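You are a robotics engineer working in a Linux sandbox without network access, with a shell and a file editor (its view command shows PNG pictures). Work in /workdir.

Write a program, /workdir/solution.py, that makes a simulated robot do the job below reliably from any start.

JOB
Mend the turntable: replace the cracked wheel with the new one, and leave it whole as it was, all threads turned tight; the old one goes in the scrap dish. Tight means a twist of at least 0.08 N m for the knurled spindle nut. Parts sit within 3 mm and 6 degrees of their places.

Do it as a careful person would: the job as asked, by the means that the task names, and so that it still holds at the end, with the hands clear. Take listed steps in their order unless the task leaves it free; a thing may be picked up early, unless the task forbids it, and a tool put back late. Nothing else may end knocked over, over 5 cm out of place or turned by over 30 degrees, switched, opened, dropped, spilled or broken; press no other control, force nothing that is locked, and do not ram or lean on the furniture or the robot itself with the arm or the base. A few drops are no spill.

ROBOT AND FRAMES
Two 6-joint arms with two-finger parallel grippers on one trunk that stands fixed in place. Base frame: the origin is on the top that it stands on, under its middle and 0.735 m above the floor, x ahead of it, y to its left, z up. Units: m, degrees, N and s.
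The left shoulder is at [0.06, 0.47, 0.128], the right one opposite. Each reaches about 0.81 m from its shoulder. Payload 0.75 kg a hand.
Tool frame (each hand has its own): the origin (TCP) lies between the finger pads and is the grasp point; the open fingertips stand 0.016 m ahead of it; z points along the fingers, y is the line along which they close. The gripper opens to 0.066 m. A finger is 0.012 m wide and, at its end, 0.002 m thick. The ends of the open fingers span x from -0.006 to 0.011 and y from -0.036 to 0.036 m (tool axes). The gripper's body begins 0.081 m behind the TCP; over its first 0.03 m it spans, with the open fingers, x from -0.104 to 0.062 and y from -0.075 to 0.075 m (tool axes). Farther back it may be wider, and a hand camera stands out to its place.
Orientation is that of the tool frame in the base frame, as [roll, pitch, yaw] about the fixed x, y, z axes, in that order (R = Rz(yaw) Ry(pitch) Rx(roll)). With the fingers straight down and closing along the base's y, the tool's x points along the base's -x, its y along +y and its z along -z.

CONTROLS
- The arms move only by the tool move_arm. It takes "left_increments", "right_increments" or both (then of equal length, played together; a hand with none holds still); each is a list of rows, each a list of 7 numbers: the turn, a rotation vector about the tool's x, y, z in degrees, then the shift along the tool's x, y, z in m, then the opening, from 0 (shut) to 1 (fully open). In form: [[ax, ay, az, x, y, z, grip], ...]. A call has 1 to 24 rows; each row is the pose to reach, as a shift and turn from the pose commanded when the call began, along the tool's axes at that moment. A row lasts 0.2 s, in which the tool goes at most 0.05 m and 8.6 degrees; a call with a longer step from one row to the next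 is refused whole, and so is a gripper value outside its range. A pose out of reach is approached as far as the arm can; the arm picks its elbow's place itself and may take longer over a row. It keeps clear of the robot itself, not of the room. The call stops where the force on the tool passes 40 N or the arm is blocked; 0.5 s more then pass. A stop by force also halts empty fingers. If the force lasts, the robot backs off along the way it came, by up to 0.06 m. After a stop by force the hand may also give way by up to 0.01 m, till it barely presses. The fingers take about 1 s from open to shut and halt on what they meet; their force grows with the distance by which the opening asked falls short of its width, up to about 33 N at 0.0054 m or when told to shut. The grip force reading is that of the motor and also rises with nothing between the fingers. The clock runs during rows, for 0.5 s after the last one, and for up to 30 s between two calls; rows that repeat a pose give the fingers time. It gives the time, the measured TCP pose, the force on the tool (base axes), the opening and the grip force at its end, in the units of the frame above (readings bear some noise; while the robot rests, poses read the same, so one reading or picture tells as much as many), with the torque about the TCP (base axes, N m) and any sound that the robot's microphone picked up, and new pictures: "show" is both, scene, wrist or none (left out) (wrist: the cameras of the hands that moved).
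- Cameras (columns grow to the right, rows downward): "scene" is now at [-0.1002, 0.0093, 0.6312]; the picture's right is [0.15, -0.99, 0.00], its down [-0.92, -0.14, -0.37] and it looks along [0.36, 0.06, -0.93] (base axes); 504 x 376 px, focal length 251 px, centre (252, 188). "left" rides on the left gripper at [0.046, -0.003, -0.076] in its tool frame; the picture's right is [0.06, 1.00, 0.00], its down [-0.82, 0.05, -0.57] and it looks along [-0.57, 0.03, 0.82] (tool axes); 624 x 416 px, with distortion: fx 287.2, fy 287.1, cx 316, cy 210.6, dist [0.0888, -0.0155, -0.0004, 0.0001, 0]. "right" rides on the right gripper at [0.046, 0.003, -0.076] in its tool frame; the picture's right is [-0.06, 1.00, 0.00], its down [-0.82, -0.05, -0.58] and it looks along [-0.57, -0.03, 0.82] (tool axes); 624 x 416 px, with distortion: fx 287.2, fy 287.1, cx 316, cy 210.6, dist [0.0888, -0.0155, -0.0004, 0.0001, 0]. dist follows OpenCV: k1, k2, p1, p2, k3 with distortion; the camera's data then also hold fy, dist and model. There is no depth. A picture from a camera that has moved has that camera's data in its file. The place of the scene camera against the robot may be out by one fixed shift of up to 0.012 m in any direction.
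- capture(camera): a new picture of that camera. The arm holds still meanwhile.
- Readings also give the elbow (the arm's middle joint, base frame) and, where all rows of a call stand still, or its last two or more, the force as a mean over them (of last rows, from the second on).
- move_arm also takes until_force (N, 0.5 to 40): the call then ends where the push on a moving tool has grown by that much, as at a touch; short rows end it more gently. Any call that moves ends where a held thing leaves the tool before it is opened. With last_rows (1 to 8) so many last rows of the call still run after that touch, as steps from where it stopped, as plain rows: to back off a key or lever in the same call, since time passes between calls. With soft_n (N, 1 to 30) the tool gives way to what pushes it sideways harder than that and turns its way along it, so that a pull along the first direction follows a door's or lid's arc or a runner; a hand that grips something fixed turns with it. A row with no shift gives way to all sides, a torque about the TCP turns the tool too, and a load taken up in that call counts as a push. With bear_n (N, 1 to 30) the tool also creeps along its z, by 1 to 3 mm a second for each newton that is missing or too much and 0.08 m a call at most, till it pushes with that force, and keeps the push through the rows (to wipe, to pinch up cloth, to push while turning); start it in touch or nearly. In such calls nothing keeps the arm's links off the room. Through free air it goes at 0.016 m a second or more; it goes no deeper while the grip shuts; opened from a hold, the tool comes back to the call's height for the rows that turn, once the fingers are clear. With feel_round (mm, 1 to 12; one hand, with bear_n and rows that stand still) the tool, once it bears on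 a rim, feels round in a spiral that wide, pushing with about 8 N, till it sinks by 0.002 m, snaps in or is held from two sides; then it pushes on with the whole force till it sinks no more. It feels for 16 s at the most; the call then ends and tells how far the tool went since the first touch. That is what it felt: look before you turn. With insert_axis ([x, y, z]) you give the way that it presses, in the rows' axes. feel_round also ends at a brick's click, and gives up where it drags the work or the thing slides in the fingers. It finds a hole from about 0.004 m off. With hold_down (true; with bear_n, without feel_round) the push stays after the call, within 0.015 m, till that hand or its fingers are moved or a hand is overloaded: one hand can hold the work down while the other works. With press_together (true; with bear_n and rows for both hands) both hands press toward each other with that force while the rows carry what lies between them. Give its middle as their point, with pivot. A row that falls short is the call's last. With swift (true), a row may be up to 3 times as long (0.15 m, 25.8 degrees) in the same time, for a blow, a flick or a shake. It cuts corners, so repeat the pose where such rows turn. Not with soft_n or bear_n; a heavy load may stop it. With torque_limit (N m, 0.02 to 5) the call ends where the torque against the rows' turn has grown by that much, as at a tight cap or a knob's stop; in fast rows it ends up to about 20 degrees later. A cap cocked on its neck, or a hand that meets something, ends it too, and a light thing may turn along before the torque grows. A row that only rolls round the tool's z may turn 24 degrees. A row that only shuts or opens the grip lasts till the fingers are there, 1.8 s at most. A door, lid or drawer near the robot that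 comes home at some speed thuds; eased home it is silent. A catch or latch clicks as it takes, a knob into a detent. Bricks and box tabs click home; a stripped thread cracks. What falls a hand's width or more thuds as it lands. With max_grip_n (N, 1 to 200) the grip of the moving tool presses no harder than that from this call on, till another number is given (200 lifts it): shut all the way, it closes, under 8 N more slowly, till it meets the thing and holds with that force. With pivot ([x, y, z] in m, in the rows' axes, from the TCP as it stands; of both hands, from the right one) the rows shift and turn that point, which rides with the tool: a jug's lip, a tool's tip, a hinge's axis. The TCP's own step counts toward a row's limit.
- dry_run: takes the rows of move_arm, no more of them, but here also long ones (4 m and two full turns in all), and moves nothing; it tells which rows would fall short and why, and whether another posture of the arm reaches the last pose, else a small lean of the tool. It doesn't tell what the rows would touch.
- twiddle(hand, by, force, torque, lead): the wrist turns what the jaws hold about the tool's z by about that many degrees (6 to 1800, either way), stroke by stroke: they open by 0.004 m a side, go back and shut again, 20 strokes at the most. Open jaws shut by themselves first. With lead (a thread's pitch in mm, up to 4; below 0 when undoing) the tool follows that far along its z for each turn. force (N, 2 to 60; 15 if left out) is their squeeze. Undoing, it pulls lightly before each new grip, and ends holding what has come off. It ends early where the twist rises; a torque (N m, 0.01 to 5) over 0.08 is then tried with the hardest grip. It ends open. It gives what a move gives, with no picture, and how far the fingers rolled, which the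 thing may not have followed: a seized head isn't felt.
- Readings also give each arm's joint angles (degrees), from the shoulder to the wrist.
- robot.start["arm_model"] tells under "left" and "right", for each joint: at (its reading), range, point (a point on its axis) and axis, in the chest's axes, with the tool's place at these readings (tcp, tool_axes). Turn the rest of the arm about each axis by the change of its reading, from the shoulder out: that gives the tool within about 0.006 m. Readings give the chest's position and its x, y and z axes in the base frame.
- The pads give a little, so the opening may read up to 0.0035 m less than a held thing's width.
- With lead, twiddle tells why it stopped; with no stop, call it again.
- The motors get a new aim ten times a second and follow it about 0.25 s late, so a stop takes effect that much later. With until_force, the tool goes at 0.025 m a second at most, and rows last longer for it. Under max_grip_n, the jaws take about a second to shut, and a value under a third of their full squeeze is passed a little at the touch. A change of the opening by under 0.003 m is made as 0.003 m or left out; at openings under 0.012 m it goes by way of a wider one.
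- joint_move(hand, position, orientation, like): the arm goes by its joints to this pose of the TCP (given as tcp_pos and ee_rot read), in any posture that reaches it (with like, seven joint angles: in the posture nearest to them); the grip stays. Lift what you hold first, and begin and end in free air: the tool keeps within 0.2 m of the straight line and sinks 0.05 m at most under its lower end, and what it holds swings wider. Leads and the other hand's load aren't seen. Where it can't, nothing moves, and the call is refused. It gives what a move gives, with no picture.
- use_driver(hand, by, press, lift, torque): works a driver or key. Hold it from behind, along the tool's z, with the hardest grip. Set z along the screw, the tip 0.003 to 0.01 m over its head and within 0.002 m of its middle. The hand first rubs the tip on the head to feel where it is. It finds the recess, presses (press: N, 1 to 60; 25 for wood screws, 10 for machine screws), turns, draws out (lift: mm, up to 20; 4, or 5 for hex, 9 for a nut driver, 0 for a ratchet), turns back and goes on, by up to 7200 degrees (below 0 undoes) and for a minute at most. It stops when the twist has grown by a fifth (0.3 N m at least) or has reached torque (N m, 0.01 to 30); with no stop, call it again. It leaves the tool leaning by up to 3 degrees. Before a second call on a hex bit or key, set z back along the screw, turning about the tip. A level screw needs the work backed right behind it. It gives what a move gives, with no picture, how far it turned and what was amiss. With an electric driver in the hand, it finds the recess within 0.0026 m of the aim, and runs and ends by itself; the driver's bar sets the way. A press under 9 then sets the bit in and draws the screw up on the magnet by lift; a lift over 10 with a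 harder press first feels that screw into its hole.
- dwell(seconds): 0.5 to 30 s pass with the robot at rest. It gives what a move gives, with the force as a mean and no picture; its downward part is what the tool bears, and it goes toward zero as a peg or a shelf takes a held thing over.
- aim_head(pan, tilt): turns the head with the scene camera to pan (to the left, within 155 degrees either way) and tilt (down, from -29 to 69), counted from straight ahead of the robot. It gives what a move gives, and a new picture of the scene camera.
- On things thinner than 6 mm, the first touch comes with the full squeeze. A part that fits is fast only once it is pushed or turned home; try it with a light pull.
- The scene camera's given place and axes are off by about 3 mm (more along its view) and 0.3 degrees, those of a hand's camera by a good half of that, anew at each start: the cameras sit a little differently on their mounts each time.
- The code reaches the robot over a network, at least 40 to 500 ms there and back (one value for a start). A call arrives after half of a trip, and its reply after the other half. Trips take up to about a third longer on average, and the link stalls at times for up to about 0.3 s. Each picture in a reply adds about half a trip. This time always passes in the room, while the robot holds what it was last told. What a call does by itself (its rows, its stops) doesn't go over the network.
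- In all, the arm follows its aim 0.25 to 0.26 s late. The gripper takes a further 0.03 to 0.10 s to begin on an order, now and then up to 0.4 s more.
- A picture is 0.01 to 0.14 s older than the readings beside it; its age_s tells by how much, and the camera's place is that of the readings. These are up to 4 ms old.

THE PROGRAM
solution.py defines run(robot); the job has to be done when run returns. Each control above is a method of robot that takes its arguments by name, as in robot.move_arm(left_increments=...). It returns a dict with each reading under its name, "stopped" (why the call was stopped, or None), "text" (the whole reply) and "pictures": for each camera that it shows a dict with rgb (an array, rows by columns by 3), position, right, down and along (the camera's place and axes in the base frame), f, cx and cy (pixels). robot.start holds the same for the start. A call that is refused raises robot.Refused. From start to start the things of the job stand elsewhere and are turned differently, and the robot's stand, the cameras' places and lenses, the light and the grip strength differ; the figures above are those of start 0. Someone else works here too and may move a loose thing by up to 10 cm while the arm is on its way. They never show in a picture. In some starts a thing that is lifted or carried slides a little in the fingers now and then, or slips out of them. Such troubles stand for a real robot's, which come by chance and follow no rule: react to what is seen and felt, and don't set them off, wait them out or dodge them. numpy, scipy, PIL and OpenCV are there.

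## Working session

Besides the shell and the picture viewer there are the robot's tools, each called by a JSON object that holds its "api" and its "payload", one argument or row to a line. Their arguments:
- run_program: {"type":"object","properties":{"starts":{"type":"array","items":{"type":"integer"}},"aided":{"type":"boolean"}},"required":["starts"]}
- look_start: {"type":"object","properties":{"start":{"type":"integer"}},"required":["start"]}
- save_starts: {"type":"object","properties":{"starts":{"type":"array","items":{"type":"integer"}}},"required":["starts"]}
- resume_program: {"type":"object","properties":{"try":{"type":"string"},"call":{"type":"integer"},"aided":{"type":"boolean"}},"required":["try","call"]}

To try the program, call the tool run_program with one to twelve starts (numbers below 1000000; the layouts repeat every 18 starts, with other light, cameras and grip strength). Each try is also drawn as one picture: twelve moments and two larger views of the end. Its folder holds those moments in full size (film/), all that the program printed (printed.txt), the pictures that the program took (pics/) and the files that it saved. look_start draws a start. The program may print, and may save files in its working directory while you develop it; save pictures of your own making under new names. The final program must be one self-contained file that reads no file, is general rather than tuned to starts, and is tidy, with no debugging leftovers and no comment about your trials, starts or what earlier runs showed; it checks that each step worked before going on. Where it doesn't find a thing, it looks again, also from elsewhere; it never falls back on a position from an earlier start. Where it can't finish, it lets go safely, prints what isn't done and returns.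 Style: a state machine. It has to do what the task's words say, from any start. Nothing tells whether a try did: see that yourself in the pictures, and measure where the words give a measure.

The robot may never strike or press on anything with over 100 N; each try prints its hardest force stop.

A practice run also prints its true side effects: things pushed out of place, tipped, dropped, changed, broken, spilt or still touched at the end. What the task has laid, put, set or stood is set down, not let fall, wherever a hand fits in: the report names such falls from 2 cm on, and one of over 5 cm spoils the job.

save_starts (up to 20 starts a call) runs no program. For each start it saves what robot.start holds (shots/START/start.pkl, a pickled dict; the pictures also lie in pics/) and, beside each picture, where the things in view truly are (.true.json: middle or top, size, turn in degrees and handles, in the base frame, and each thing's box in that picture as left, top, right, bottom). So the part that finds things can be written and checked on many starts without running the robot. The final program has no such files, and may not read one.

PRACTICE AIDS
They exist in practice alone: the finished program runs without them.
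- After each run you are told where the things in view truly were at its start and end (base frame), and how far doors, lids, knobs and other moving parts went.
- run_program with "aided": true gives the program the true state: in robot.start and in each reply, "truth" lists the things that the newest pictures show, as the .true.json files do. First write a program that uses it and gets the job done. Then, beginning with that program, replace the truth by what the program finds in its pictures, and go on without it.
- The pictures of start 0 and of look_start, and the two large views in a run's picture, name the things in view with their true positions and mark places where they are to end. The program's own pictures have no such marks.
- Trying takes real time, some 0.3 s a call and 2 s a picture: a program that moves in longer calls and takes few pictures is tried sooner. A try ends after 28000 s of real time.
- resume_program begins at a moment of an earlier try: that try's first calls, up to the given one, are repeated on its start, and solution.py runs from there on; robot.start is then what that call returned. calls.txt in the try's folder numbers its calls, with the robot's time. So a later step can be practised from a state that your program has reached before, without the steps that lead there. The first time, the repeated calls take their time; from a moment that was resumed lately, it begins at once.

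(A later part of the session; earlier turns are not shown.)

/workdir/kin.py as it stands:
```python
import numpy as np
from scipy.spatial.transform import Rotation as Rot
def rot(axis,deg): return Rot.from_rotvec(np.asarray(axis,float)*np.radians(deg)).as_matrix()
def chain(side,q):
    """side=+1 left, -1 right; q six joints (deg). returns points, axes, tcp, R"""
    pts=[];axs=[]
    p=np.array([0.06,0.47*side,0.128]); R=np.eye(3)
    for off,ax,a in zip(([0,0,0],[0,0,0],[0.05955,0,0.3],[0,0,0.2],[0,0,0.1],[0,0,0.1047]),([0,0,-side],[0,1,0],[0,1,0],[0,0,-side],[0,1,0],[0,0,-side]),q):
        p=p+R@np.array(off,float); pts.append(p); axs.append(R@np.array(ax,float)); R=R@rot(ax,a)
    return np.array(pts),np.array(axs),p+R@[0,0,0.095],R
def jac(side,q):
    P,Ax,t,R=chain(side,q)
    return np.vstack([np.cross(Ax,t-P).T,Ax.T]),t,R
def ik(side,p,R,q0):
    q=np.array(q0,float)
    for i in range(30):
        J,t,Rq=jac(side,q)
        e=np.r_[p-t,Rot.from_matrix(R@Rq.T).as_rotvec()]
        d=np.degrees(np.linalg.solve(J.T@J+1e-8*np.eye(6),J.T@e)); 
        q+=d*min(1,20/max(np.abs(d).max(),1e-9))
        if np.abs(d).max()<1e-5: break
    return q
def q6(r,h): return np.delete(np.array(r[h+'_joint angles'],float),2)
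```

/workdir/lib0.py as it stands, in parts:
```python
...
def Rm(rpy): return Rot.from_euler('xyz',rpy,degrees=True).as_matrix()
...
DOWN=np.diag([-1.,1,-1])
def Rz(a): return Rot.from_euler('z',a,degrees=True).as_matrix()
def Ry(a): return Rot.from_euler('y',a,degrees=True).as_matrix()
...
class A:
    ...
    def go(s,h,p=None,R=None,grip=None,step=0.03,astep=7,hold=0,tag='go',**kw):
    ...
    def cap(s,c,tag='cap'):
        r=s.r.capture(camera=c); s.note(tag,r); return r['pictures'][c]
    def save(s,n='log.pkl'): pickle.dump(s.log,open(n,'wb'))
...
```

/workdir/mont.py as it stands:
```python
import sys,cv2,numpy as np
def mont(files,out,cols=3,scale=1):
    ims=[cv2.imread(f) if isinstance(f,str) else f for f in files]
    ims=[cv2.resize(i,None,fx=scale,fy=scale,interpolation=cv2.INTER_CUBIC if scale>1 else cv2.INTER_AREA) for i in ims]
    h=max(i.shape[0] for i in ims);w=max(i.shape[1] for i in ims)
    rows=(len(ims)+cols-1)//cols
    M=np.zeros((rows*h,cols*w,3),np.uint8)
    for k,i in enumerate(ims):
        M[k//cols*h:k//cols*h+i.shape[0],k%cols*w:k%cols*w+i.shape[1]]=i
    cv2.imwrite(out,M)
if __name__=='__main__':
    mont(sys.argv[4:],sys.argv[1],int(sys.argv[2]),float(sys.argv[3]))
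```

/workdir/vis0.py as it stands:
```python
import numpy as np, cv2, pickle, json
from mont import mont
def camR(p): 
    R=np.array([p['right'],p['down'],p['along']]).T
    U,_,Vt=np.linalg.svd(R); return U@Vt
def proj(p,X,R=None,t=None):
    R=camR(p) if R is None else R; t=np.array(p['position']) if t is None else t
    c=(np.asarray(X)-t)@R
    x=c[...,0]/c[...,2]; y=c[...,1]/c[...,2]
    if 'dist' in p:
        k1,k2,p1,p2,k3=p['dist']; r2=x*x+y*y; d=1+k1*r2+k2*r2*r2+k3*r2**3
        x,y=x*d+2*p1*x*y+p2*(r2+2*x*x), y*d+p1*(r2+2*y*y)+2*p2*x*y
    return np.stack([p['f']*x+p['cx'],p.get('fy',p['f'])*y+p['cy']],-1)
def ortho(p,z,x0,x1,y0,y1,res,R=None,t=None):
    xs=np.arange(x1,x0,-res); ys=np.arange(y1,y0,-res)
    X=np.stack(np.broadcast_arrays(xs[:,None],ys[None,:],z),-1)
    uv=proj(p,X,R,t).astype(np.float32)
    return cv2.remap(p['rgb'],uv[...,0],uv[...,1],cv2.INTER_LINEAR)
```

{"api": "resume_program", "payload": {
  "try": "007_start0",
  "call": 26,
  "aided": true
}}

```text
start 0: the program ran to its end; ended at 153 s after 62 calls; force stops 0; side effects: none; picture: runs/009_start0/film.png
truly, at the start (base frame, m): turntable middle [0.194, -0.124, 0.054], turned 102.0 degrees; new wheel middle [0.25, 0.163, 0.017], turned 80.0 degrees; platter middle [0.201, -0.158, 0.08], turned 102.0 degrees; record weight middle [0.201, -0.158, 0.117], turned 102.0 degrees; turntable scrap top [0.0, 0.194, 0.004], turned 73.0 degrees; spares tray middle [0.222, 0.203, 0.006], turned 80.0 degrees
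truly, at the end (base frame, m): turntable middle [0.189, -0.16, 0.054], turned 97.0 degrees; new wheel middle [0.25, 0.163, 0.017], turned 80.0 degrees; platter middle [0.193, -0.194, 0.08], turned 102.0 degrees; record weight middle [-0.005, -0.28, 0.017], turned 100.0 degrees; knurled spindle nut middle [0.193, -0.195, 0.107], turned -142.0 degrees; turntable scrap top [0.0, 0.194, 0.004], turned 73.0 degrees; spares tray middle [0.222, 0.203, 0.006], turned 80.0 degrees; turntable leaflet middle [-0.192, -0.088, 0.133], turned 93.0 degrees; scrap dish middle [0.0, 0.194, 0.011], turned 73.0 degrees
, -0.195, 0.106] [0.022, 0.022, 0.012] yaw 105.0 tilt 0 [0.1, 0.112]
go right t 110.1 pos [ 0.2006 -0.1636  0.1184] err [ 1.2 -0.5 -1.1] F [1.1, 2.8, -0.7] T [0.01, -0.1, 0.01] w 0.0357 0.2 stop None
roll right t 113.5 pos [ 0.2007 -0.1629  0.1191] err [ 1.3  0.2 -0.4] F [-0.4, 1.5, -1.9] T [0.25, -0.15, 0.03] w 0.0359 0.1 stop None
go right t 115.8 pos [ 0.2004 -0.1628  0.1191] err [ 1.   0.3 -0.4] F [2.1, 3.9, 1.6] T [-0.12, -0.02, 0.03] w 0.0 0.0 stop None
roll right t 120.4 pos [ 0.2011 -0.1635  0.1192] err [ 1.7 -0.4 -1.3] F [-1.1, -2.5, -3.4] T [0.29, -0.11, 0.01] w 0.0 0.6 stop None
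   TRUE platter [0.193, -0.194, 0.08] [0.176, 0.176, 0.04] yaw 102.0 tilt 0 [0.06, 0.1]
   TRUE knurled spindle nut [0.193, -0.195, 0.106] [0.022, 0.022, 0.012] yaw 112.0 tilt 0 [0.1, 0.112]
go right t 123.3 pos [ 0.2009 -0.1636  0.1193] err [ 1.5 -0.5 -1.2] F [1.5, 1.4, 2.2] T [-0.39, 0.04, 0.05] w 0.0359 0.0 stop None
roll right t 126.7 pos [ 0.2012 -0.1631  0.1197] err [ 1.8 -0.  -0.8] F [1.6, 2.8, -0.7] T [0.19, -0.15, 0.04] w 0.0359 0.1 stop None
go right t 129.0 pos [ 0.2009 -0.163   0.1197] err [ 1.5  0.1 -0.8] F [1.1, 4.0, 0.6] T [-0.14, -0.01, 0.02] w 0.0 5.1 stop None
roll right t 133.6 pos [ 0.2006 -0.164   0.1196] err [ 1.2 -0.9 -1.9] F [-0.6, -2.7, -4.1] T [0.38, -0.07, -0.06] w 0.0 5.2 stop None
   TRUE platter [0.193, -0.194, 0.08] [0.176, 0.176, 0.04] yaw 102.0 tilt 0 [0.06, 0.1]
   TRUE knurled spindle nut [0.193, -0.195, 0.107] [0.022, 0.022, 0.012] yaw 128.0 tilt 0 [0.101, 0.113]
go right t 136.5 pos [ 0.2006 -0.1639  0.1197] err [ 1.2 -0.8 -1.8] F [0.7, 1.8, 1.3] T [-0.36, 0.07, 0.05] w 0.0359 0.0 stop None
roll right t 140.0 pos [ 0.2009 -0.1635  0.1199] err [ 1.5 -0.4 -1.6] F [-0.7, 1.1, -1.5] T [0.04, -0.07, 0.06] w 0.0359 0.0 stop None
go right t 142.3 pos [ 0.2007 -0.1634  0.1199] err [ 1.3 -0.3 -1.6] F [-1.5, -1.4, -2.6] T [0.19, -0.19, -0.01] w 0.0 5.5 stop None
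roll right t 146.8 pos [ 0.2002 -0.1647  0.1198] err [ 0.8 -1.7 -2.7] F [0.0, -2.3, -4.1] T [-0.01, 0.08, -0.07] w 0.0 5.1 stop None
   TRUE platter [0.193, -0.194, 0.08] [0.176, 0.176, 0.04] yaw 102.0 tilt 0 [0.06, 0.1]
   TRUE knurled spindle nut [0.193, -0.195, 0.107] [0.022, 0.022, 0.012] yaw 173.0 tilt 0 [0.101, 0.113]
go right t 149.6 pos [ 0.2004 -0.1642  0.1201] err [ 1.  -1.2 -2.4] F [-0.7, 1.4, 2.3] T [-0.4, 0.07, 0.06] w 0.0357 0.1 stop None
roll right t 152.9 pos [ 0.2007 -0.164   0.1204] err [ 1.3 -1.  -2.1] F [0.5, -0.3, -3.1] T [0.31, -0.06, -0.04] w 0.0359 0.1 stop None
```

```bash
cd /workdir; cat runs/009_start0/printed.txt | sed 's/right t//; s/stop None//; s/\[0.176.*0.04\]//; s/\[0.022.*0.012\]//'| grep -v platter | sed -n '1,6p;14,60p'
```

```text
jm  30.4 pos [ 0.2033 -0.1602  0.162 ] err [-2.2 -2.2 -8. ] F [-5.2, -10.0, -5.9] T [0.34, -0.13, -0.08] w 0.0657 0.0 
go  31.8 pos [ 0.2051 -0.1572  0.1407] err [-0.4  0.8  0.7] F [0.7, 3.2, 7.9] T [-0.37, 0.1, -0.03] w 0.0399 0.0 
roll  33.5 pos [ 0.2046 -0.1578  0.1386] err [-0.9  0.2 -1.4] F [1.6, 5.1, 7.0] T [-0.37, 0.04, 0.06] w 0.0399 0.1 
roll  35.2 pos [ 0.2054 -0.1577  0.1379] err [-0.1  0.3 -2.1] F [0.7, 2.6, 4.4] T [-0.16, -0.01, 0.02] w 0.0399 0.2 
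roll  36.9 pos [ 0.2055 -0.1577  0.1379] err [ 0.   0.3 -2.1] F [1.2, 4.2, 5.1] T [-0.17, 0.01, 0.06] w 0.0399 0.0 
roll  38.6 pos [ 0.2052 -0.1577  0.1379] err [-0.3  0.3 -2.1] F [1.6, 4.5, 4.2] T [-0.29, 0.03, 0.03] w 0.0399 0.0 
roll  53.5 pos [ 0.2047 -0.1584  0.1369] err [-0.8 -0.4 -3.1] F [1.8, 3.1, 4.7] T [-0.25, 0.24, -0.03] w 0.0399 0.1 
go  54.4 pos [ 0.2052 -0.157   0.1175] err [-0.3  1.   1.5] F [2.8, 2.2, 6.6] T [-0.22, 0.25, -0.02] w 0.0399 0.2 
go  56.5 pos [ 0.2036 -0.1576  0.1156] err [-1.9  0.4 -0.4] F [1.2, 2.8, 11.7] T [0.17, -0.03, -0.03] w 0.0202 17.6 
roll  59.1 pos [ 0.1993 -0.1632  0.1155] err [-6.2 -5.2 -1.5] F [1.1, 2.6, 3.0] T [-0.19, -0.01, 0.04] w 0.0 26.1 stop stopped in row 8 (right hand): the held thing left the tool; the commanded pose is now the measured one
   TRUE knurled spindle nut [0.21, -0.15, 0.106]  yaw 104.0 tilt 0 [0.1, 0.112]
go  61.2 pos [ 0.1986 -0.162   0.1165] err [-0.7  1.2  1. ] F [-0.1, 1.5, 1.4] T [0.12, 0.05, -0.01] w 0.0359 0.1 
roll  63.6 pos [ 0.196  -0.1556  0.1179] err [-3.3  7.6  2.4] F [-2.1, 11.1, -2.4] T [-0.27, 0.08, 0.52] w 0.0353 0.1 
go  65.7 pos [ 0.2007 -0.162   0.1171] err [1.4 1.2 1.6] F [0.5, 2.6, 0.3] T [0.25, -0.22, 0.01] w 0.0 25.8 
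roll  70.2 pos [ 0.2016 -0.1624  0.117 ] err [2.3 0.8 0.5] F [1.0, 1.8, 0.1] T [0.34, -0.11, -0.05] w 0.0 25.8 
   TRUE knurled spindle nut [0.213, -0.176, 0.106]  yaw 103.0 tilt 0 [0.1, 0.112]
go  72.2 pos [ 0.2    -0.1624  0.1173] err [0.7 0.8 0.8] F [0.5, 2.4, 0.1] T [0.09, 0.02, -0.04] w 0.0359 0.1 
roll  75.7 pos [ 0.2015 -0.162   0.1183] err [2.2 1.2 1.8] F [4.1, 5.8, 4.1] T [-0.09, 0.11, 0.01] w 0.0359 0.0 
go  78.0 pos [ 0.2014 -0.1622  0.1183] err [2.1 1.  1.8] F [4.1, 6.3, 3.5] T [-0.05, 0.13, 0.02] w 0.0 0.5 
roll  82.6 pos [ 0.2008 -0.1631  0.1177] err [1.5 0.1 0.2] F [2.4, 2.4, 0.8] T [0.19, 0.02, -0.05] w 0.0 0.6 
   TRUE knurled spindle nut [0.194, -0.194, 0.106]  yaw 103.0 tilt 0 [0.1, 0.112]
go  84.5 pos [ 0.2009 -0.1628  0.1177] err [1.6 0.4 0.2] F [2.4, 6.3, 3.0] T [-0.42, 0.06, -0.01] w 0.0359 0.0 
roll  87.8 pos [ 0.2013 -0.1624  0.1185] err [2.  0.8 1. ] F [1.5, 4.2, 3.5] T [-0.27, 0.09, 0.05] w 0.0359 0.1 
go  90.2 pos [ 0.2011 -0.1624  0.1185] err [1.8 0.8 1. ] F [2.1, 1.5, 1.6] T [0.05, 0.07, 0.01] w 0.0 7.1 
roll  94.7 pos [ 0.2008 -0.1635  0.1181] err [ 1.4 -0.4 -0.4] F [2.8, 4.2, 0.3] T [0.16, 0.02, -0.04] w 0.0 6.6 
   TRUE knurled spindle nut [0.193, -0.195, 0.106]  yaw 104.0 tilt 0 [0.1, 0.112]
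go  97.6 pos [ 0.2008 -0.1634  0.1181] err [ 1.4 -0.3 -0.4] F [1.4, 2.2, 1.5] T [-0.38, 0.07, 0.0] w 0.0359 0.1 
roll  101.0 pos [ 0.2019 -0.1627  0.1192] err [2.5 0.4 0.7] F [1.6, 2.3, 1.6] T [0.08, -0.09, 0.02] w 0.0359 0.1 
go  103.3 pos [ 0.2012 -0.1624  0.119 ] err [1.8 0.7 0.5] F [2.2, 4.0, 1.2] T [0.28, -0.06, 0.01] w 0.0 5.8 
roll  107.8 pos [ 0.2007 -0.1636  0.1184] err [ 1.3 -0.5 -1.1] F [0.7, -0.1, -3.1] T [0.31, -0.08, -0.02] w 0.0 6.3 
   TRUE knurled spindle nut [0.193, -0.195, 0.106]  yaw 105.0 tilt 0 [0.1, 0.112]
go  110.1 pos [ 0.2006 -0.1636  0.1184] err [ 1.2 -0.5 -1.1] F [1.1, 2.8, -0.7] T [0.01, -0.1, 0.01] w 0.0357 0.2 
roll  113.5 pos [ 0.2007 -0.1629  0.1191] err [ 1.3  0.2 -0.4] F [-0.4, 1.5, -1.9] T [0.25, -0.15, 0.03] w 0.0359 0.1 
go  115.8 pos [ 0.2004 -0.1628  0.1191] err [ 1.   0.3 -0.4] F [2.1, 3.9, 1.6] T [-0.12, -0.02, 0.03] w 0.0 0.0 
roll  120.4 pos [ 0.2011 -0.1635  0.1192] err [ 1.7 -0.4 -1.3] F [-1.1, -2.5, -3.4] T [0.29, -0.11, 0.01] w 0.0 0.6 
   TRUE knurled spindle nut [0.193, -0.195, 0.106]  yaw 112.0 tilt 0 [0.1, 0.112]
go  123.3 pos [ 0.2009 -0.1636  0.1193] err [ 1.5 -0.5 -1.2] F [1.5, 1.4, 2.2] T [-0.39, 0.04, 0.05] w 0.0359 0.0 
roll  126.7 pos [ 0.2012 -0.1631  0.1197] err [ 1.8 -0.  -0.8] F [1.6, 2.8, -0.7] T [0.19, -0.15, 0.04] w 0.0359 0.1 
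go  129.0 pos [ 0.2009 -0.163   0.1197] err [ 1.5  0.1 -0.8] F [1.1, 4.0, 0.6] T [-0.14, -0.01, 0.02] w 0.0 5.1 
roll  133.6 pos [ 0.2006 -0.164   0.1196] err [ 1.2 -0.9 -1.9] F [-0.6, -2.7, -4.1] T [0.38, -0.07, -0.06] w 0.0 5.2 
   TRUE knurled spindle nut [0.193, -0.195, 0.107]  yaw 128.0 tilt 0 [0.101, 0.113]
go  136.5 pos [ 0.2006 -0.1639  0.1197] err [ 1.2 -0.8 -1.8] F [0.7, 1.8, 1.3] T [-0.36, 0.07, 0.05] w 0.0359 0.0 
roll  140.0 pos [ 0.2009 -0.1635  0.1199] err [ 1.5 -0.4 -1.6] F [-0.7, 1.1, -1.5] T [0.04, -0.07, 0.06] w 0.0359 0.0 
go  142.3 pos [ 0.2007 -0.1634  0.1199] err [ 1.3 -0.3 -1.6] F [-1.5, -1.4, -2.6] T [0.19, -0.19, -0.01] w 0.0 5.5 
roll  146.8 pos [ 0.2002 -0.1647  0.1198] err [ 0.8 -1.7 -2.7] F [0.0, -2.3, -4.1] T [-0.01, 0.08, -0.07] w 0.0 5.1 
   TRUE knurled spindle nut [0.193, -0.195, 0.107]  yaw 173.0 tilt 0 [0.101, 0.113]
go  149.6 pos [ 0.2004 -0.1642  0.1201] err [ 1.  -1.2 -2.4] F [-0.7, 1.4, 2.3] T [-0.4, 0.07, 0.06] w 0.0357 0.1 
roll  152.9 pos [ 0.2007 -0.164   0.1204] err [ 1.3 -1.  -2.1] F [0.5, -0.3, -3.1] T [0.31, -0.06, -0.04] w 0.0359 0.1 
```

```bash
cd /workdir; cd runs/009_start0/pics; L=$(ls *right.png | tail -n 15 | head -9); echo $L; python3 ../../../mont.py ../../../v/b.png 3 0.7 $L
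```

```text
035_right.png 038_right.png 040_right.png 042_right.png 045_right.png 054_right.png 058_right.png 062_right.png 068_right.png
```

View /workdir/v/b.png

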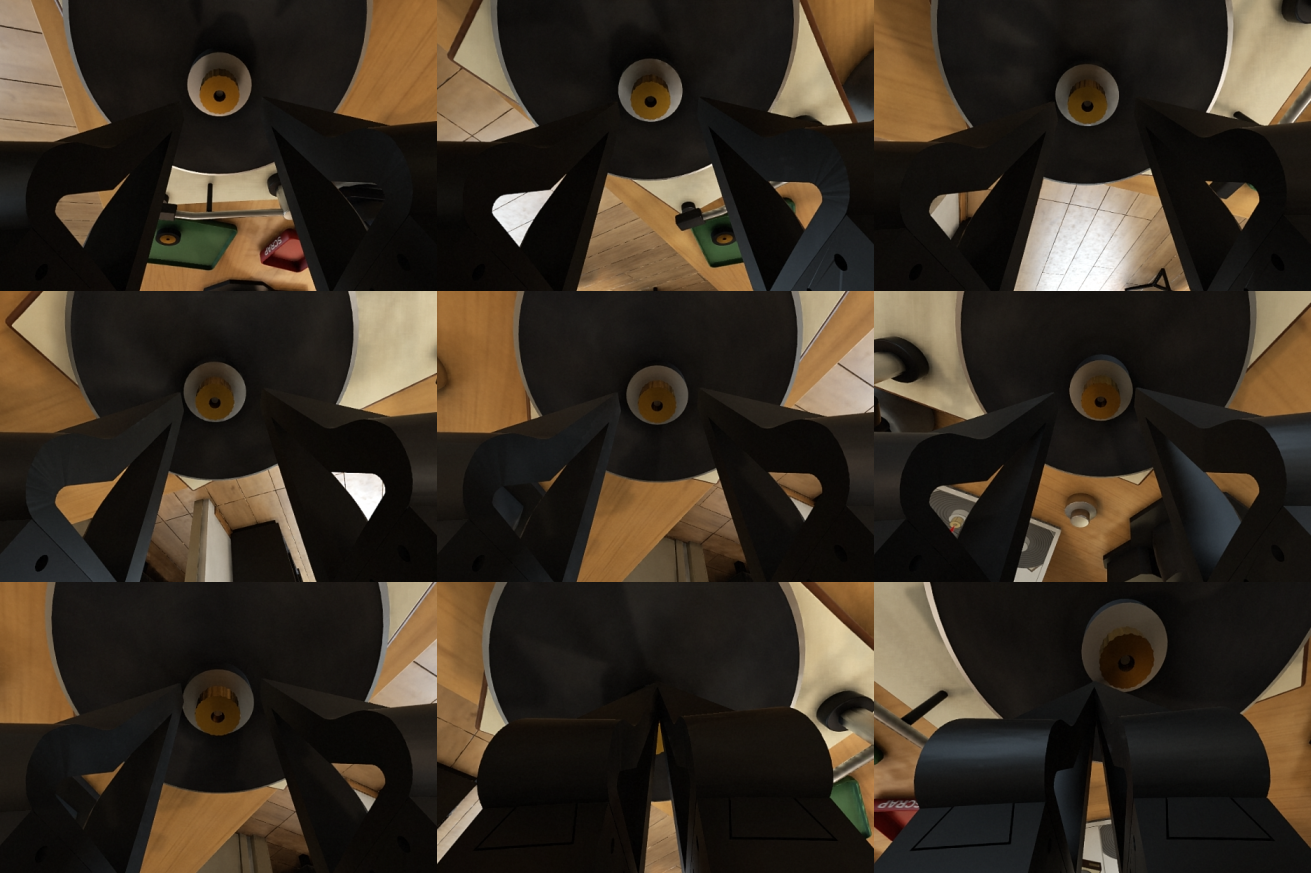

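```bash
cd /workdir; python3 -c "
import cv2,numpy as np
from mont import mont
g=lambda i:(255*(i/255.)**0.6).astype(np.uint8)
a=cv2.imread('runs/004_start0/pics/031_right.png')[0:290,150:470]
b=cv2.imread('runs/004_start0/pics/026_right.png')[0:290,160:480]
c=cv2.imread('runs/007_start0/pics/031_right.png')[30:320,150:470]
d=cv2.imread('runs/007_start0/pics/037_right.png')[0:290,10:330]
mont([g(a),g(b),g(c),g(d)],'v/a.png',2,2.2)"
```

```text
(no output)
```

View /workdir/v/a.png

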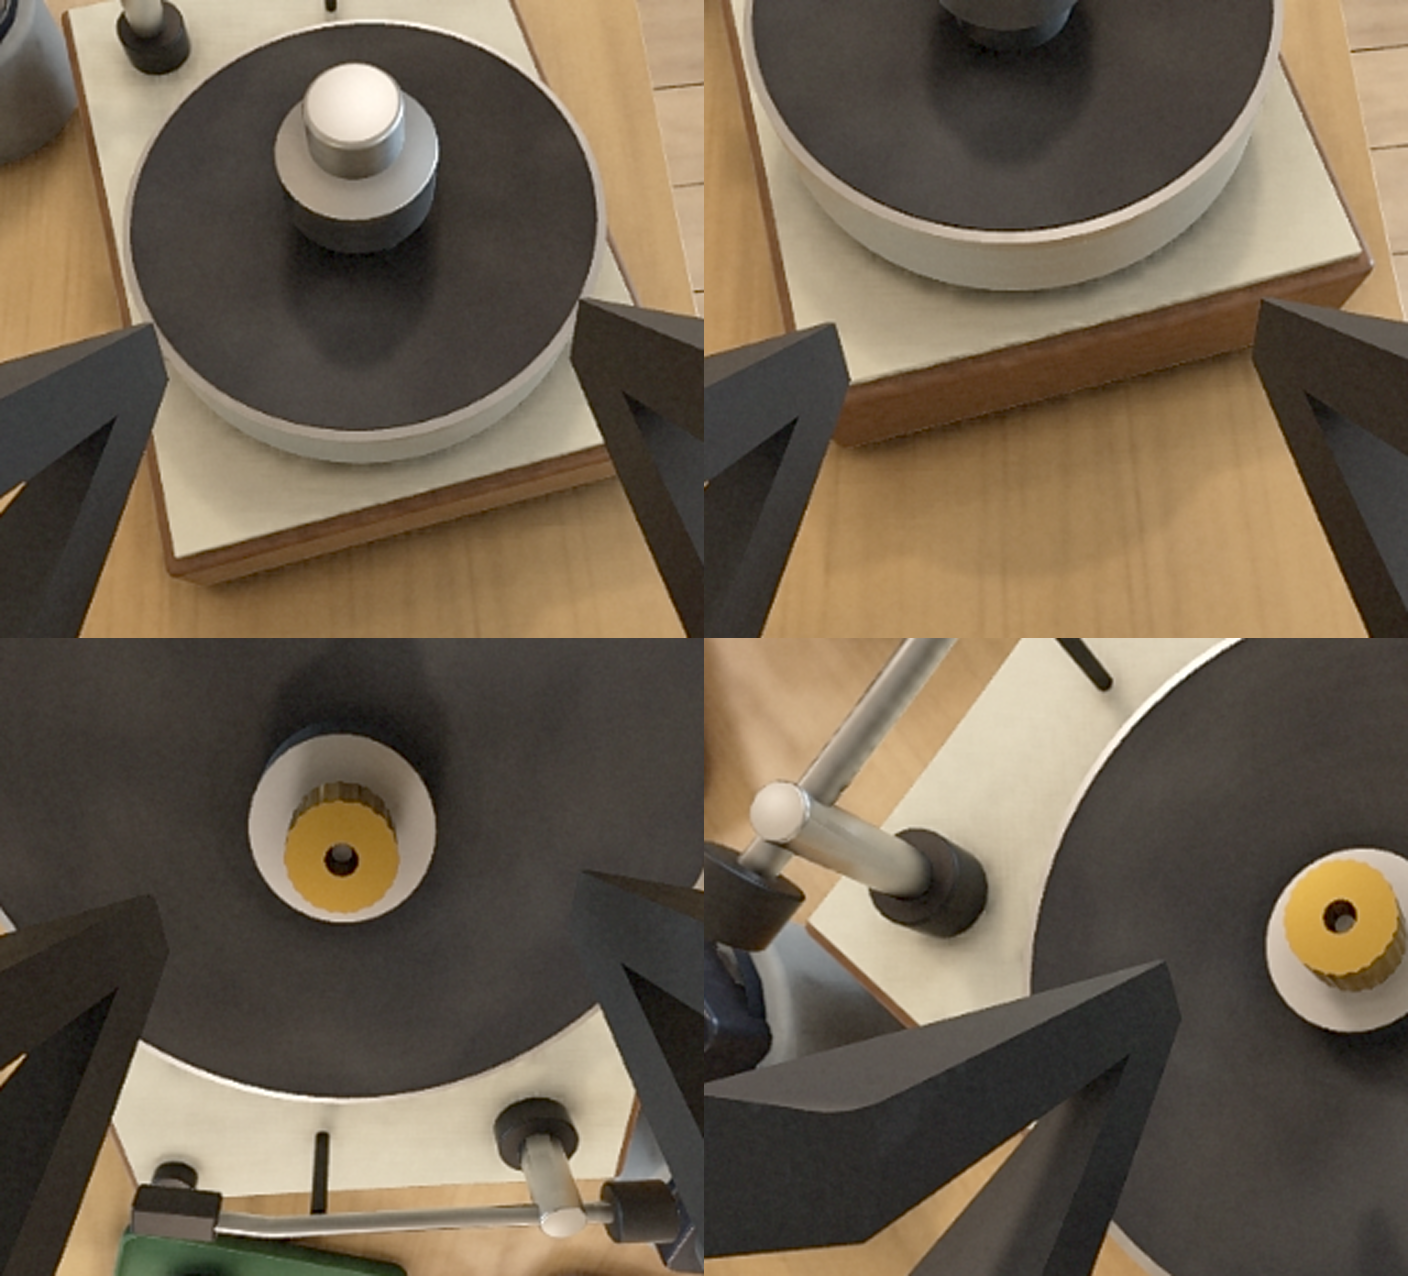

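```bash
cd /workdir; cat > fit0.py <<'E'
import numpy as np, cv2, pickle, json
from scipy.spatial.transform import Rotation as Rot
from scipy.ndimage import map_coordinates
from scipy.optimize import least_squares
from vis0 import *
from lib0 import Rm,Rz,DOWN
from kin import *
np.set_printoptions(precision=2,suppress=True,linewidth=200)
def circle(c,r,n=60,sign=1):
    a=np.arange(n)*2*np.pi/n; d=np.c_[np.cos(a),np.sin(a),0*a]
    return np.array(c)+r*d,np.c_[-d[:,1],d[:,0],0*a],d*sign
def line(p,q,out,n=30):
    s=(np.arange(n)[:,None]+.5)/n; p=np.array(p,float);q=np.array(q,float)
    return p+s*(q-p),np.tile((q-p)/np.linalg.norm(q-p),(n,1)),np.tile(np.array(out,float),(n,1))
def hidden(X,cam,cyls):
    h=np.zeros(len(X),bool)
    for cx,cy,r,z0,z1 in cyls:
        d=cam-X; lo=np.clip((z0-X[:,2])/d[:,2],0,1); hi=np.clip((z1-X[:,2])/d[:,2],0,1)
        o=X[:,:2]-[cx,cy]; t=np.clip(-(o*d[:,:2]).sum(1)/(d[:,:2]**2).sum(1),lo,hi)
        h|=(np.linalg.norm(o+t[:,None]*d[:,:2],axis=1)<r)&(hi>lo+1e-6)
    return h
def normals(p,X,T,N,R,t):
    uv=proj(p,X,R,t); tt=proj(p,X+T*1e-4,R,t)-uv; n=np.c_[tt[:,1],-tt[:,0]]; n/=np.linalg.norm(n,axis=1)[:,None]
    s=np.sign(((proj(p,X+N*1e-4,R,t)-uv)*n).sum(1))
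    return uv,n*s[:,None]
def search(img,uv,n,rng,thr=0.15):
    """img: one channel, expected to rise along n"""
    s=np.arange(-rng-1.5,rng+1.6,0.5)
    P=uv[:,None]+s[None,:,None]*n[:,None]; tg=np.c_[-n[:,1],n[:,0]][:,None]
    v=sum(map_coordinates(img,[(P+k*tg)[...,1],(P+k*tg)[...,0]],order=1,mode='nearest') for k in(-1,0,1))/3
    g=v[:,4:]-v[:,:-4]; rel=g/(v[:,4:]+v[:,:-4]+20); s=s[2:-2]
    pk=np.zeros_like(g,bool); pk[:,1:-1]=(g[:,1:-1]>=g[:,:-2])&(g[:,1:-1]>g[:,2:])
    sc=np.where(pk,rel,0)*np.exp(-0.5*(s/(rng*0.9))**2)
    k=np.clip(sc.argmax(1),1,len(s)-2); i=np.arange(len(k))
    a,b,c=g[i,k-1],g[i,k],g[i,k+1]
    d=s[k]+0.25*(a-c)/np.minimum(a-2*b+c,-1e-6)
    return d,(rel[i,k]>thr)&pk[i,k]
def loadrun(run):
    L=pickle.load(open(f'runs/{run}/log.pkl','rb')); out=[]; last={}
    for tag,r,cmd in L:
        last={**last,**r}
        for c,p in (r.get('pictures') or {}).items():
            if c!='scene' and c+'_tcp_pos' in last: out.append(dict(p=p,h=c,r=dict(last),run=run,cmd=cmd[c]))
    return out
E
cat > t1.py <<'E'
from fit0 import *
V=loadrun('007_start0')
print([ (np.round(v['r']['right_grip_width'],3)) for v in V])
for v in V[:3]+V[9:]:
    p=v['p']; r=v['r']; R=Rm(r['right_ee_rot']); t=np.array(r['right_tcp_pos'])
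    print(R.T@(p['position']-t)*1000, Rot.from_matrix(R.T@camR(p)).as_rotvec(degrees=True))
ims=[]
for v in [V[0],V[1],V[9],V[11]]+loadrun('004_start0')[-4:][::2]:
    p=v['p']; im=(255*(p['rgb'][...,::-1]/255.)**0.6).astype(np.uint8).copy()
    Rt=Rz(102); o=np.array([0.201,-0.158,0])
    for X in [circle([0,0,0.086],0.084)[0],circle([0,0,0.1],0.018)[0]]+[line(a,b,[0,0,0])[0] for a,b in [([-.101,-.101,.042],[.171,-.101,.042]),([-.101,.101,.042],[.171,.101,.042]),([-.101,-.101,.042],[-.101,.101,.042]),([.171,-.101,.042],[.171,.101,.042])]]:
        for u in proj(p,X@Rt.T+o): cv2.circle(im,tuple(np.int32(u)),1,(0,0,255),-1)
    ims.append(im)
mont(ims,'v/a.png',3,0.8)
E
python3 t1.py
```

```text
[np.float64(0.066), np.float64(0.066), np.float64(0.066), np.float64(0.066), np.float64(0.029), np.float64(0.029), np.float64(0.029), np.float64(0.029), np.float64(0.066), np.float64(0.066), np.float64(0.066), np.float64(0.066), np.float64(0.066)]
[ 45.33   2.47 -76.18] [-26.91 -28.55  89.94]
[ 46.1    2.55 -76.06] [-26.88 -28.6   90.08]
[ 45.94   2.74 -76.17] [-26.88 -28.64  90.03]
[ 45.53   1.94 -76.08] [-26.85 -28.61  90.1 ]
[ 46.06   2.35 -75.58] [-26.96 -28.6   90.08]
[ 45.83   2.41 -75.89] [-26.84 -28.46  90.14]
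[ 45.57   1.82 -76.37] [-26.69 -28.17  90.08]
```

View /workdir/v/a.png

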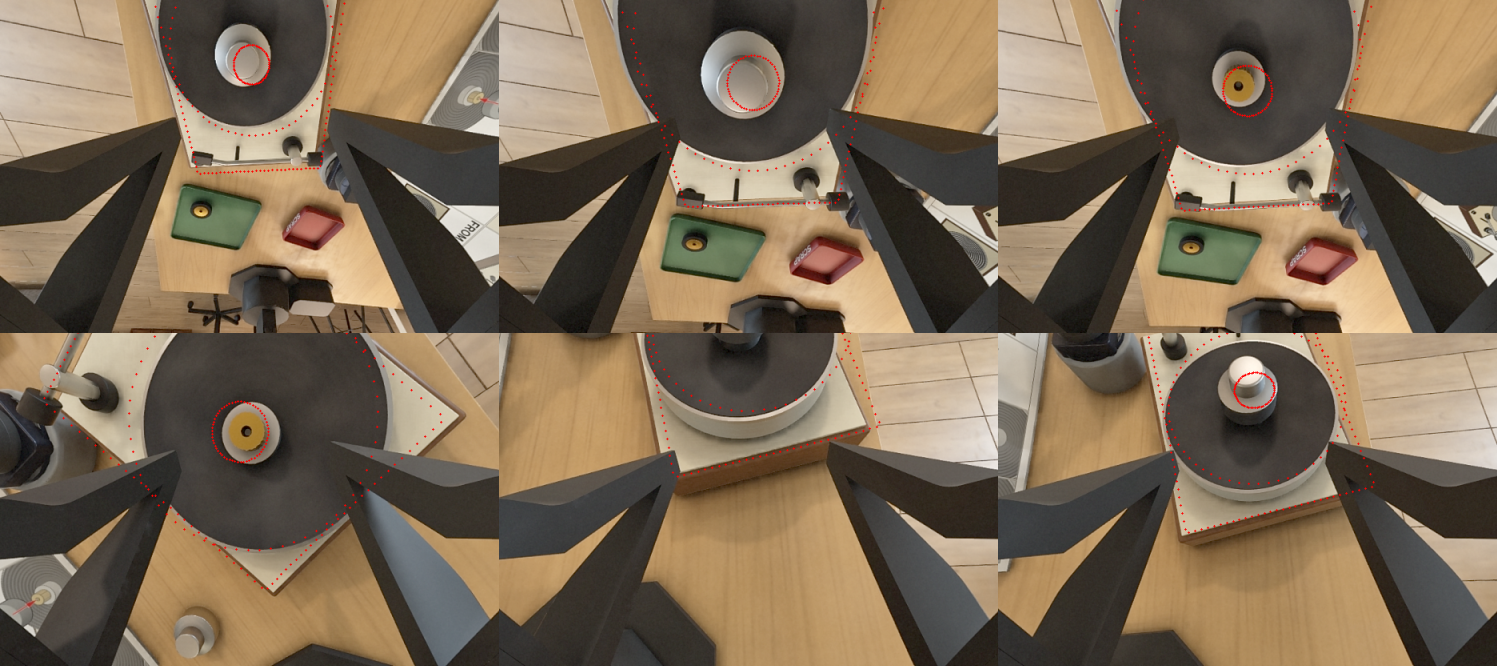

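```bash
cd /workdir; cat > e1.py <<'E'
def run(robot):
    a=A(robot)
    a.go('left',[0.25,0.4,0.25],Rz(0)@Ry(25)@DOWN)
    a.go('left',[0.38,0.42,0.25],Rz(0)@Ry(0)@DOWN)
    a.go('right',[0.0,-0.22,0.2],Rz(120)@DOWN)
    a.go('right',[0.0,-0.22,0.05],Rz(120)@Ry(25)@DOWN)
    for g in [1,0.8,0.64,0.45,0.3,0.15,0]:
        for h in ('left','right'):
            a.go(h,grip=g,hold=3); a.cap(h)
    a.save()
E
cat lib0.py e1.py > solution.py
```

```text
(no output)
```

{"api": "run_program", "payload": {
  "starts": [0]
}}

```text
start 0: the program ran to its end; ended at 39 s after 32 calls; force stops 0; side effects: none; picture: runs/010_start0/film.png
truly, at the start (base frame, m): turntable middle [0.194, -0.124, 0.054], turned 102.0 degrees; new wheel middle [0.25, 0.163, 0.017], turned 80.0 degrees; platter middle [0.201, -0.158, 0.08], turned 102.0 degrees; record weight middle [0.201, -0.158, 0.117], turned 102.0 degrees; turntable scrap top [0.0, 0.194, 0.004], turned 73.0 degrees; spares tray middle [0.222, 0.203, 0.006], turned 80.0 degrees
truly, at the end (base frame, m): turntable middle [0.194, -0.124, 0.054], turned 102.0 degrees; new wheel middle [0.25, 0.163, 0.017], turned 80.0 degrees; platter middle [0.201, -0.158, 0.08], turned 102.0 degrees; record weight middle [0.201, -0.158, 0.117], turned 102.0 degrees; turntable scrap top [0.0, 0.194, 0.004], turned 73.0 degrees; turntable leaflet middle [-0.192, -0.088, 0.133], turned 93.0 degrees; spares tray middle [0.222, 0.203, 0.006], turned 80.0 degrees; scrap dish middle [0.0, 0.194, 0.011], turned 73.0 degrees
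go left t 2.0 pos [0.2545 0.4014 0.2471] err [ 4.5  1.4 -2.9] F [11.7, -1.8, 2.6] T [0.0, -0.47, 0.02] w 0.0659 0.0 stop None
go left t 3.7 pos [0.3736 0.4192 0.2509] err [-6.4 -0.8  0.9] F [-10.6, 1.3, -4.5] T [-0.06, 0.43, 0.02] w 0.0659 0.2 stop None
go right t 8.1 pos [ 0.0022 -0.2238  0.1946] err [ 2.2 -3.8 -5.4] F [3.0, -10.8, -5.8] T [-0.33, -0.01, -0.07] w 0.0659 0.0 stop None
go right t 10.1 pos [ 0.0046 -0.2196  0.0507] err [4.6 0.4 0.7] F [0.7, 1.5, 5.6] T [-0.34, -0.07, -0.05] w 0.0659 0.1 stop None
go left t 11.6 pos [0.3746 0.4192 0.2509] err [-5.4 -0.8  0.9] F [-11.8, 1.4, -4.9] T [-0.03, 0.48, 0.05] w 0.0659 0.0 stop None
go right t 13.5 pos [ 0.0043 -0.2193  0.0497] err [ 4.3  0.7 -0.3] F [0.3, 0.7, 6.2] T [-0.31, -0.03, -0.05] w 0.0659 0.0 stop None
go left t 15.6 pos [0.3748 0.4203 0.2511] err [-5.2  0.3  1.1] F [-11.2, 1.3, -5.6] T [0.15, 0.44, 0.04] w 0.0529 0.2 stop None
go right t 17.7 pos [ 0.0045 -0.2196  0.0487] err [ 4.5  0.4 -1.3] F [1.1, -3.4, 3.7] T [-0.07, -0.06, -0.02] w 0.0529 0.2 stop None
go left t 19.9 pos [0.3757 0.4204 0.2512] err [-4.3  0.4  1.2] F [-10.6, 2.0, -6.0] T [-0.05, 0.26, -0.04] w 0.042 0.0 stop None
go right t 22.0 pos [ 0.0045 -0.22    0.0482] err [ 4.5  0.  -1.8] F [1.3, -5.2, 2.2] T [0.3, 0.08, 0.05] w 0.042 0.0 stop None
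go left t 24.1 pos [0.3769 0.4201 0.2512] err [-3.1  0.1  1.2] F [-5.4, -0.2, 0.3] T [0.18, 0.39, 0.03] w 0.03 0.0 stop None
go right t 26.2 pos [ 0.0046 -0.2204  0.0484] err [ 4.6 -0.4 -1.6] F [1.0, -5.8, 0.5] T [0.34, 0.12, 0.06] w 0.03 0.0 stop None
go left t 28.3 pos [0.3769 0.4199 0.2512] err [-3.1 -0.1  1.2] F [-7.7, 1.1, -3.8] T [0.15, 0.03, 0.06] w 0.0199 0.0 stop None
go right t 30.4 pos [ 0.0046 -0.2203  0.0484] err [ 4.6 -0.3 -1.6] F [0.9, -2.3, 4.5] T [-0.32, -0.11, -0.05] w 0.0199 0.2 stop None
go left t 32.5 pos [0.377  0.42   0.2509] err [-3.   0.   0.9] F [-9.1, 1.4, -5.5] T [-0.16, -0.21, -0.04] w 0.0101 0.0 stop None
go right t 34.6 pos [ 0.0046 -0.2203  0.0484] err [ 4.6 -0.3 -1.6] F [1.0, -2.8, 1.5] T [-0.06, -0.01, 0.0] w 0.0101 0.0 stop None
go left t 36.8 pos [0.3769 0.4207 0.2509] err [-3.1  0.7  0.9] F [-5.9, 1.8, -1.9] T [-0.06, 0.27, 0.0] w 0.0 25.7 stop None
go right t 38.9 pos [ 0.0046 -0.2203  0.0484] err [ 4.6 -0.3 -1.6] F [1.0, -2.3, 1.8] T [-0.07, 0.0, -0.02] w 0.0 25.8 stop None
```

```bash
cd /workdir; python3 -c "
from fit0 import *
V=loadrun('010_start0')
print([(v['h'],v['r'][v['h']+'_grip_width']) for v in V])
g=lambda i:(255*(i/255.)**0.5).astype(np.uint8)[...,::-1]
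mont([g(V[i]['p']['rgb']) for i in (1,5,7,9,11,13)],'v/a.png',3,1)
"
```

```text
[('left', 0.0659), ('right', 0.0659), ('left', 0.0529), ('right', 0.0529), ('left', 0.042), ('right', 0.042), ('left', 0.03), ('right', 0.03), ('left', 0.0199), ('right', 0.0199), ('left', 0.0101), ('right', 0.0101), ('left', 0.0), ('right', 0.0)]
```

View /workdir/v/a.png

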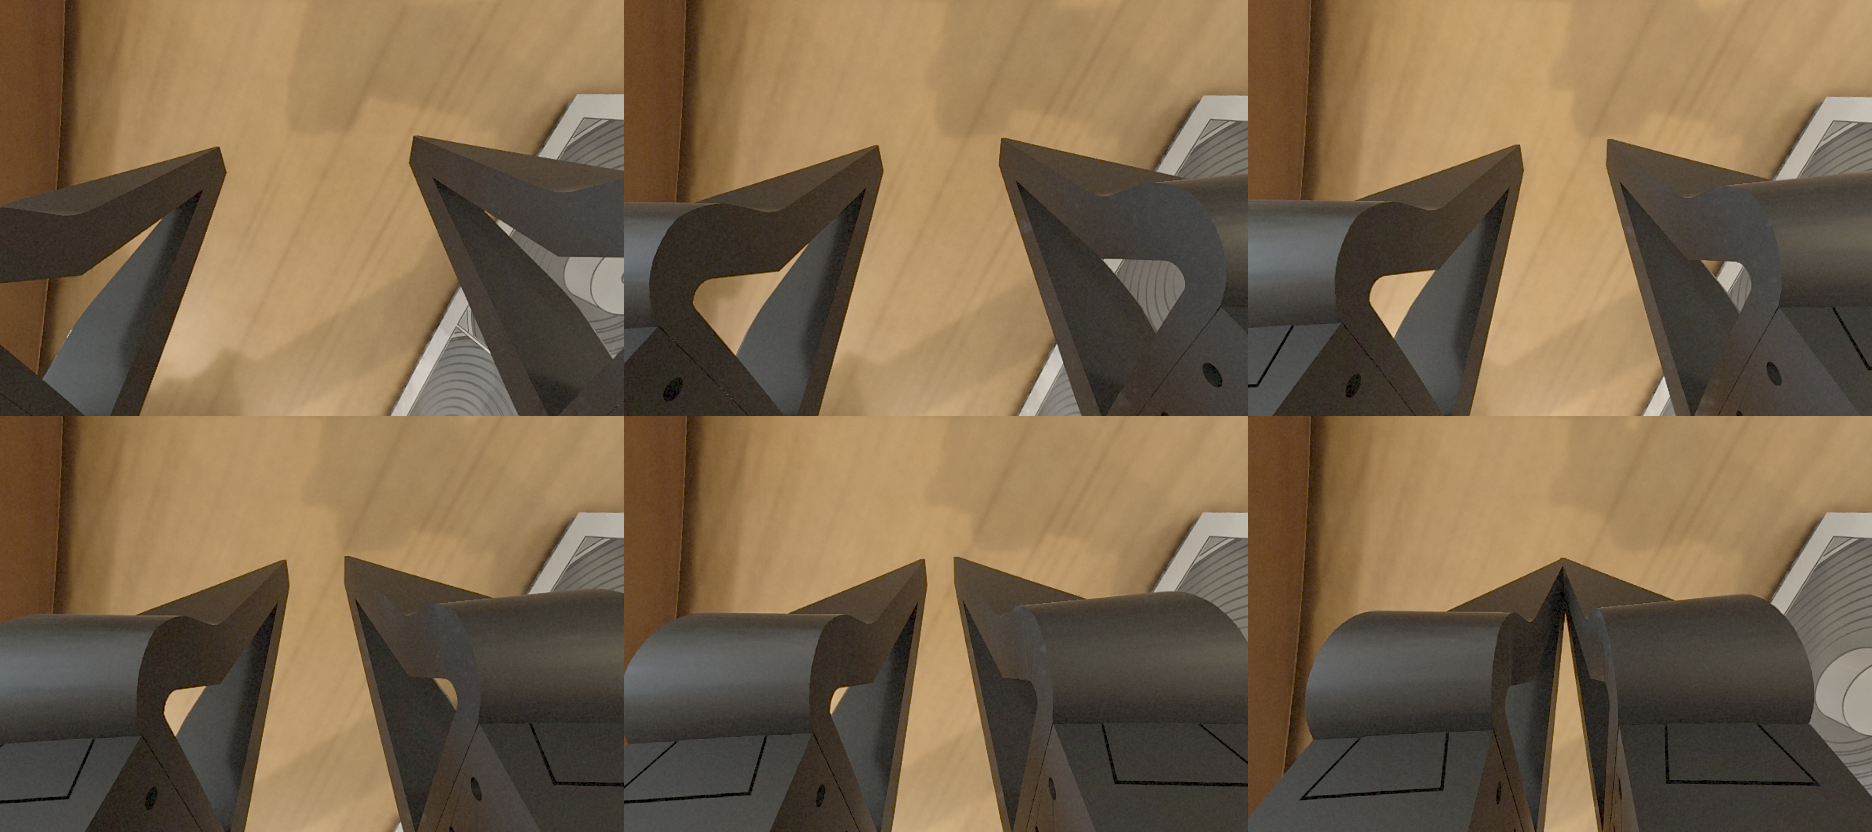

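```bash
cd /workdir; cat > t2.py <<'E'
from fit0 import *
V=loadrun('010_start0')
M={}
for h in('left','right'):
    T=[];Q=[]
    for s in range(18):
        st=pickle.load(open(f'shots/{s}/start.pkl','rb')); p=st['pictures'][h]
        R=Rm(st[h+'_ee_rot']); t=np.array(st[h+'_tcp_pos'])
        T.append(R.T@(p['position']-t)); Q.append(R.T@camR(p))
    Qm=Rot.from_matrix(Q).mean()
    print(h,np.mean(T,0)*1000,np.std(T,0)*1000,Qm.as_rotvec(degrees=True),(Rot.from_matrix(Q)*Qm.inv()).as_rotvec(degrees=True).std(0))
    M[h]=(Qm.as_matrix(),np.mean(T,0))
pickle.dump(M,open('mount.pkl','wb'))
R,t=M['right']; p=V[1]['p']
def tri(obs):
    def f(x): return np.concatenate([proj(p,np.array([x[0],s*(w/2+x[1]),x[2]]),R,t)-uv for s,w,uv in obs])
    r=least_squares(f,[0,0,0.0],x_scale=1e-3); return r.x*1000,np.abs(r.fun).max()
print('A',tri([(-1,.0659,(219,147)),(1,.0659,(414,136)),(-1,.0199,(287,144)),(1,.0199,(345,140))]))
print('B',tri([(-1,.0659,(226,173)),(1,.0659,(409,163)),(-1,.0199,(289,170)),(1,.0199,(345,166))]))
print('C',tri([(-1,.0659,(140,415)),(1,.0659,(522,415)),(-1,.0199,(268,415)),(1,.0199,(395,415))]))
print('D',tri([(-1,.0659,(0,208)),(-1,.03,(72,202))]),tri([(-1,.0199,(135,198)),(1,.0199,(492,180))]))
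print('notch',tri([(-1,.0659,(82,274)),(1,.0659,(562,256)),(-1,.0529,(155,271))]))
for s in range(18):
    st=pickle.load(open(f'shots/{s}/start.pkl','rb')); print([ (st['pictures'][h]['f'],st['pictures'][h]['cx'],st['pictures'][h]['cy'],st['pictures'][h]['dist'][0]) for h in('left','right')] if s<3 else '',end='')
E
python3 t2.py
```

```text
left [ 45.52  -4.33 -77.07] [0.17 0.13 0.19] [-28.09 -26.43  83.61] [0.04 0.04 0.04]
right [ 45.96   2.47 -76.1 ] [0.12 0.19 0.2 ] [-26.87 -28.53  90.2 ] [0.05 0.06 0.06]
A (array([ 8.62, -0.04, 17.68]), np.float64(0.6426504091768379))
B (array([-1.74,  0.26, 18.81]), np.float64(0.7263695386415634))
C (array([-18.28,   2.41, -51.74]), np.float64(9.122090166568853))
D (array([ 5.26, 50.04, -9.25]), np.float64(1.417604434515738)) (array([ 21.42,  18.91, -35.03]), np.float64(0.17426602342783326))
notch (array([ 23.22,  -8.47, -53.63]), np.float64(17.120947724027474))
[(287.2, 316.0, 210.6, np.float64(0.0888)), (287.2, 316.0, 210.6, np.float64(0.0888))][(287.2, 316.0, 210.6, np.float64(0.0888)), (287.2, 316.0, 210.6, np.float64(0.0888))][(287.2, 316.0, 210.6, np.float64(0.0888)), (287.2, 316.0, 210.6, np.float64(0.0888))]
```

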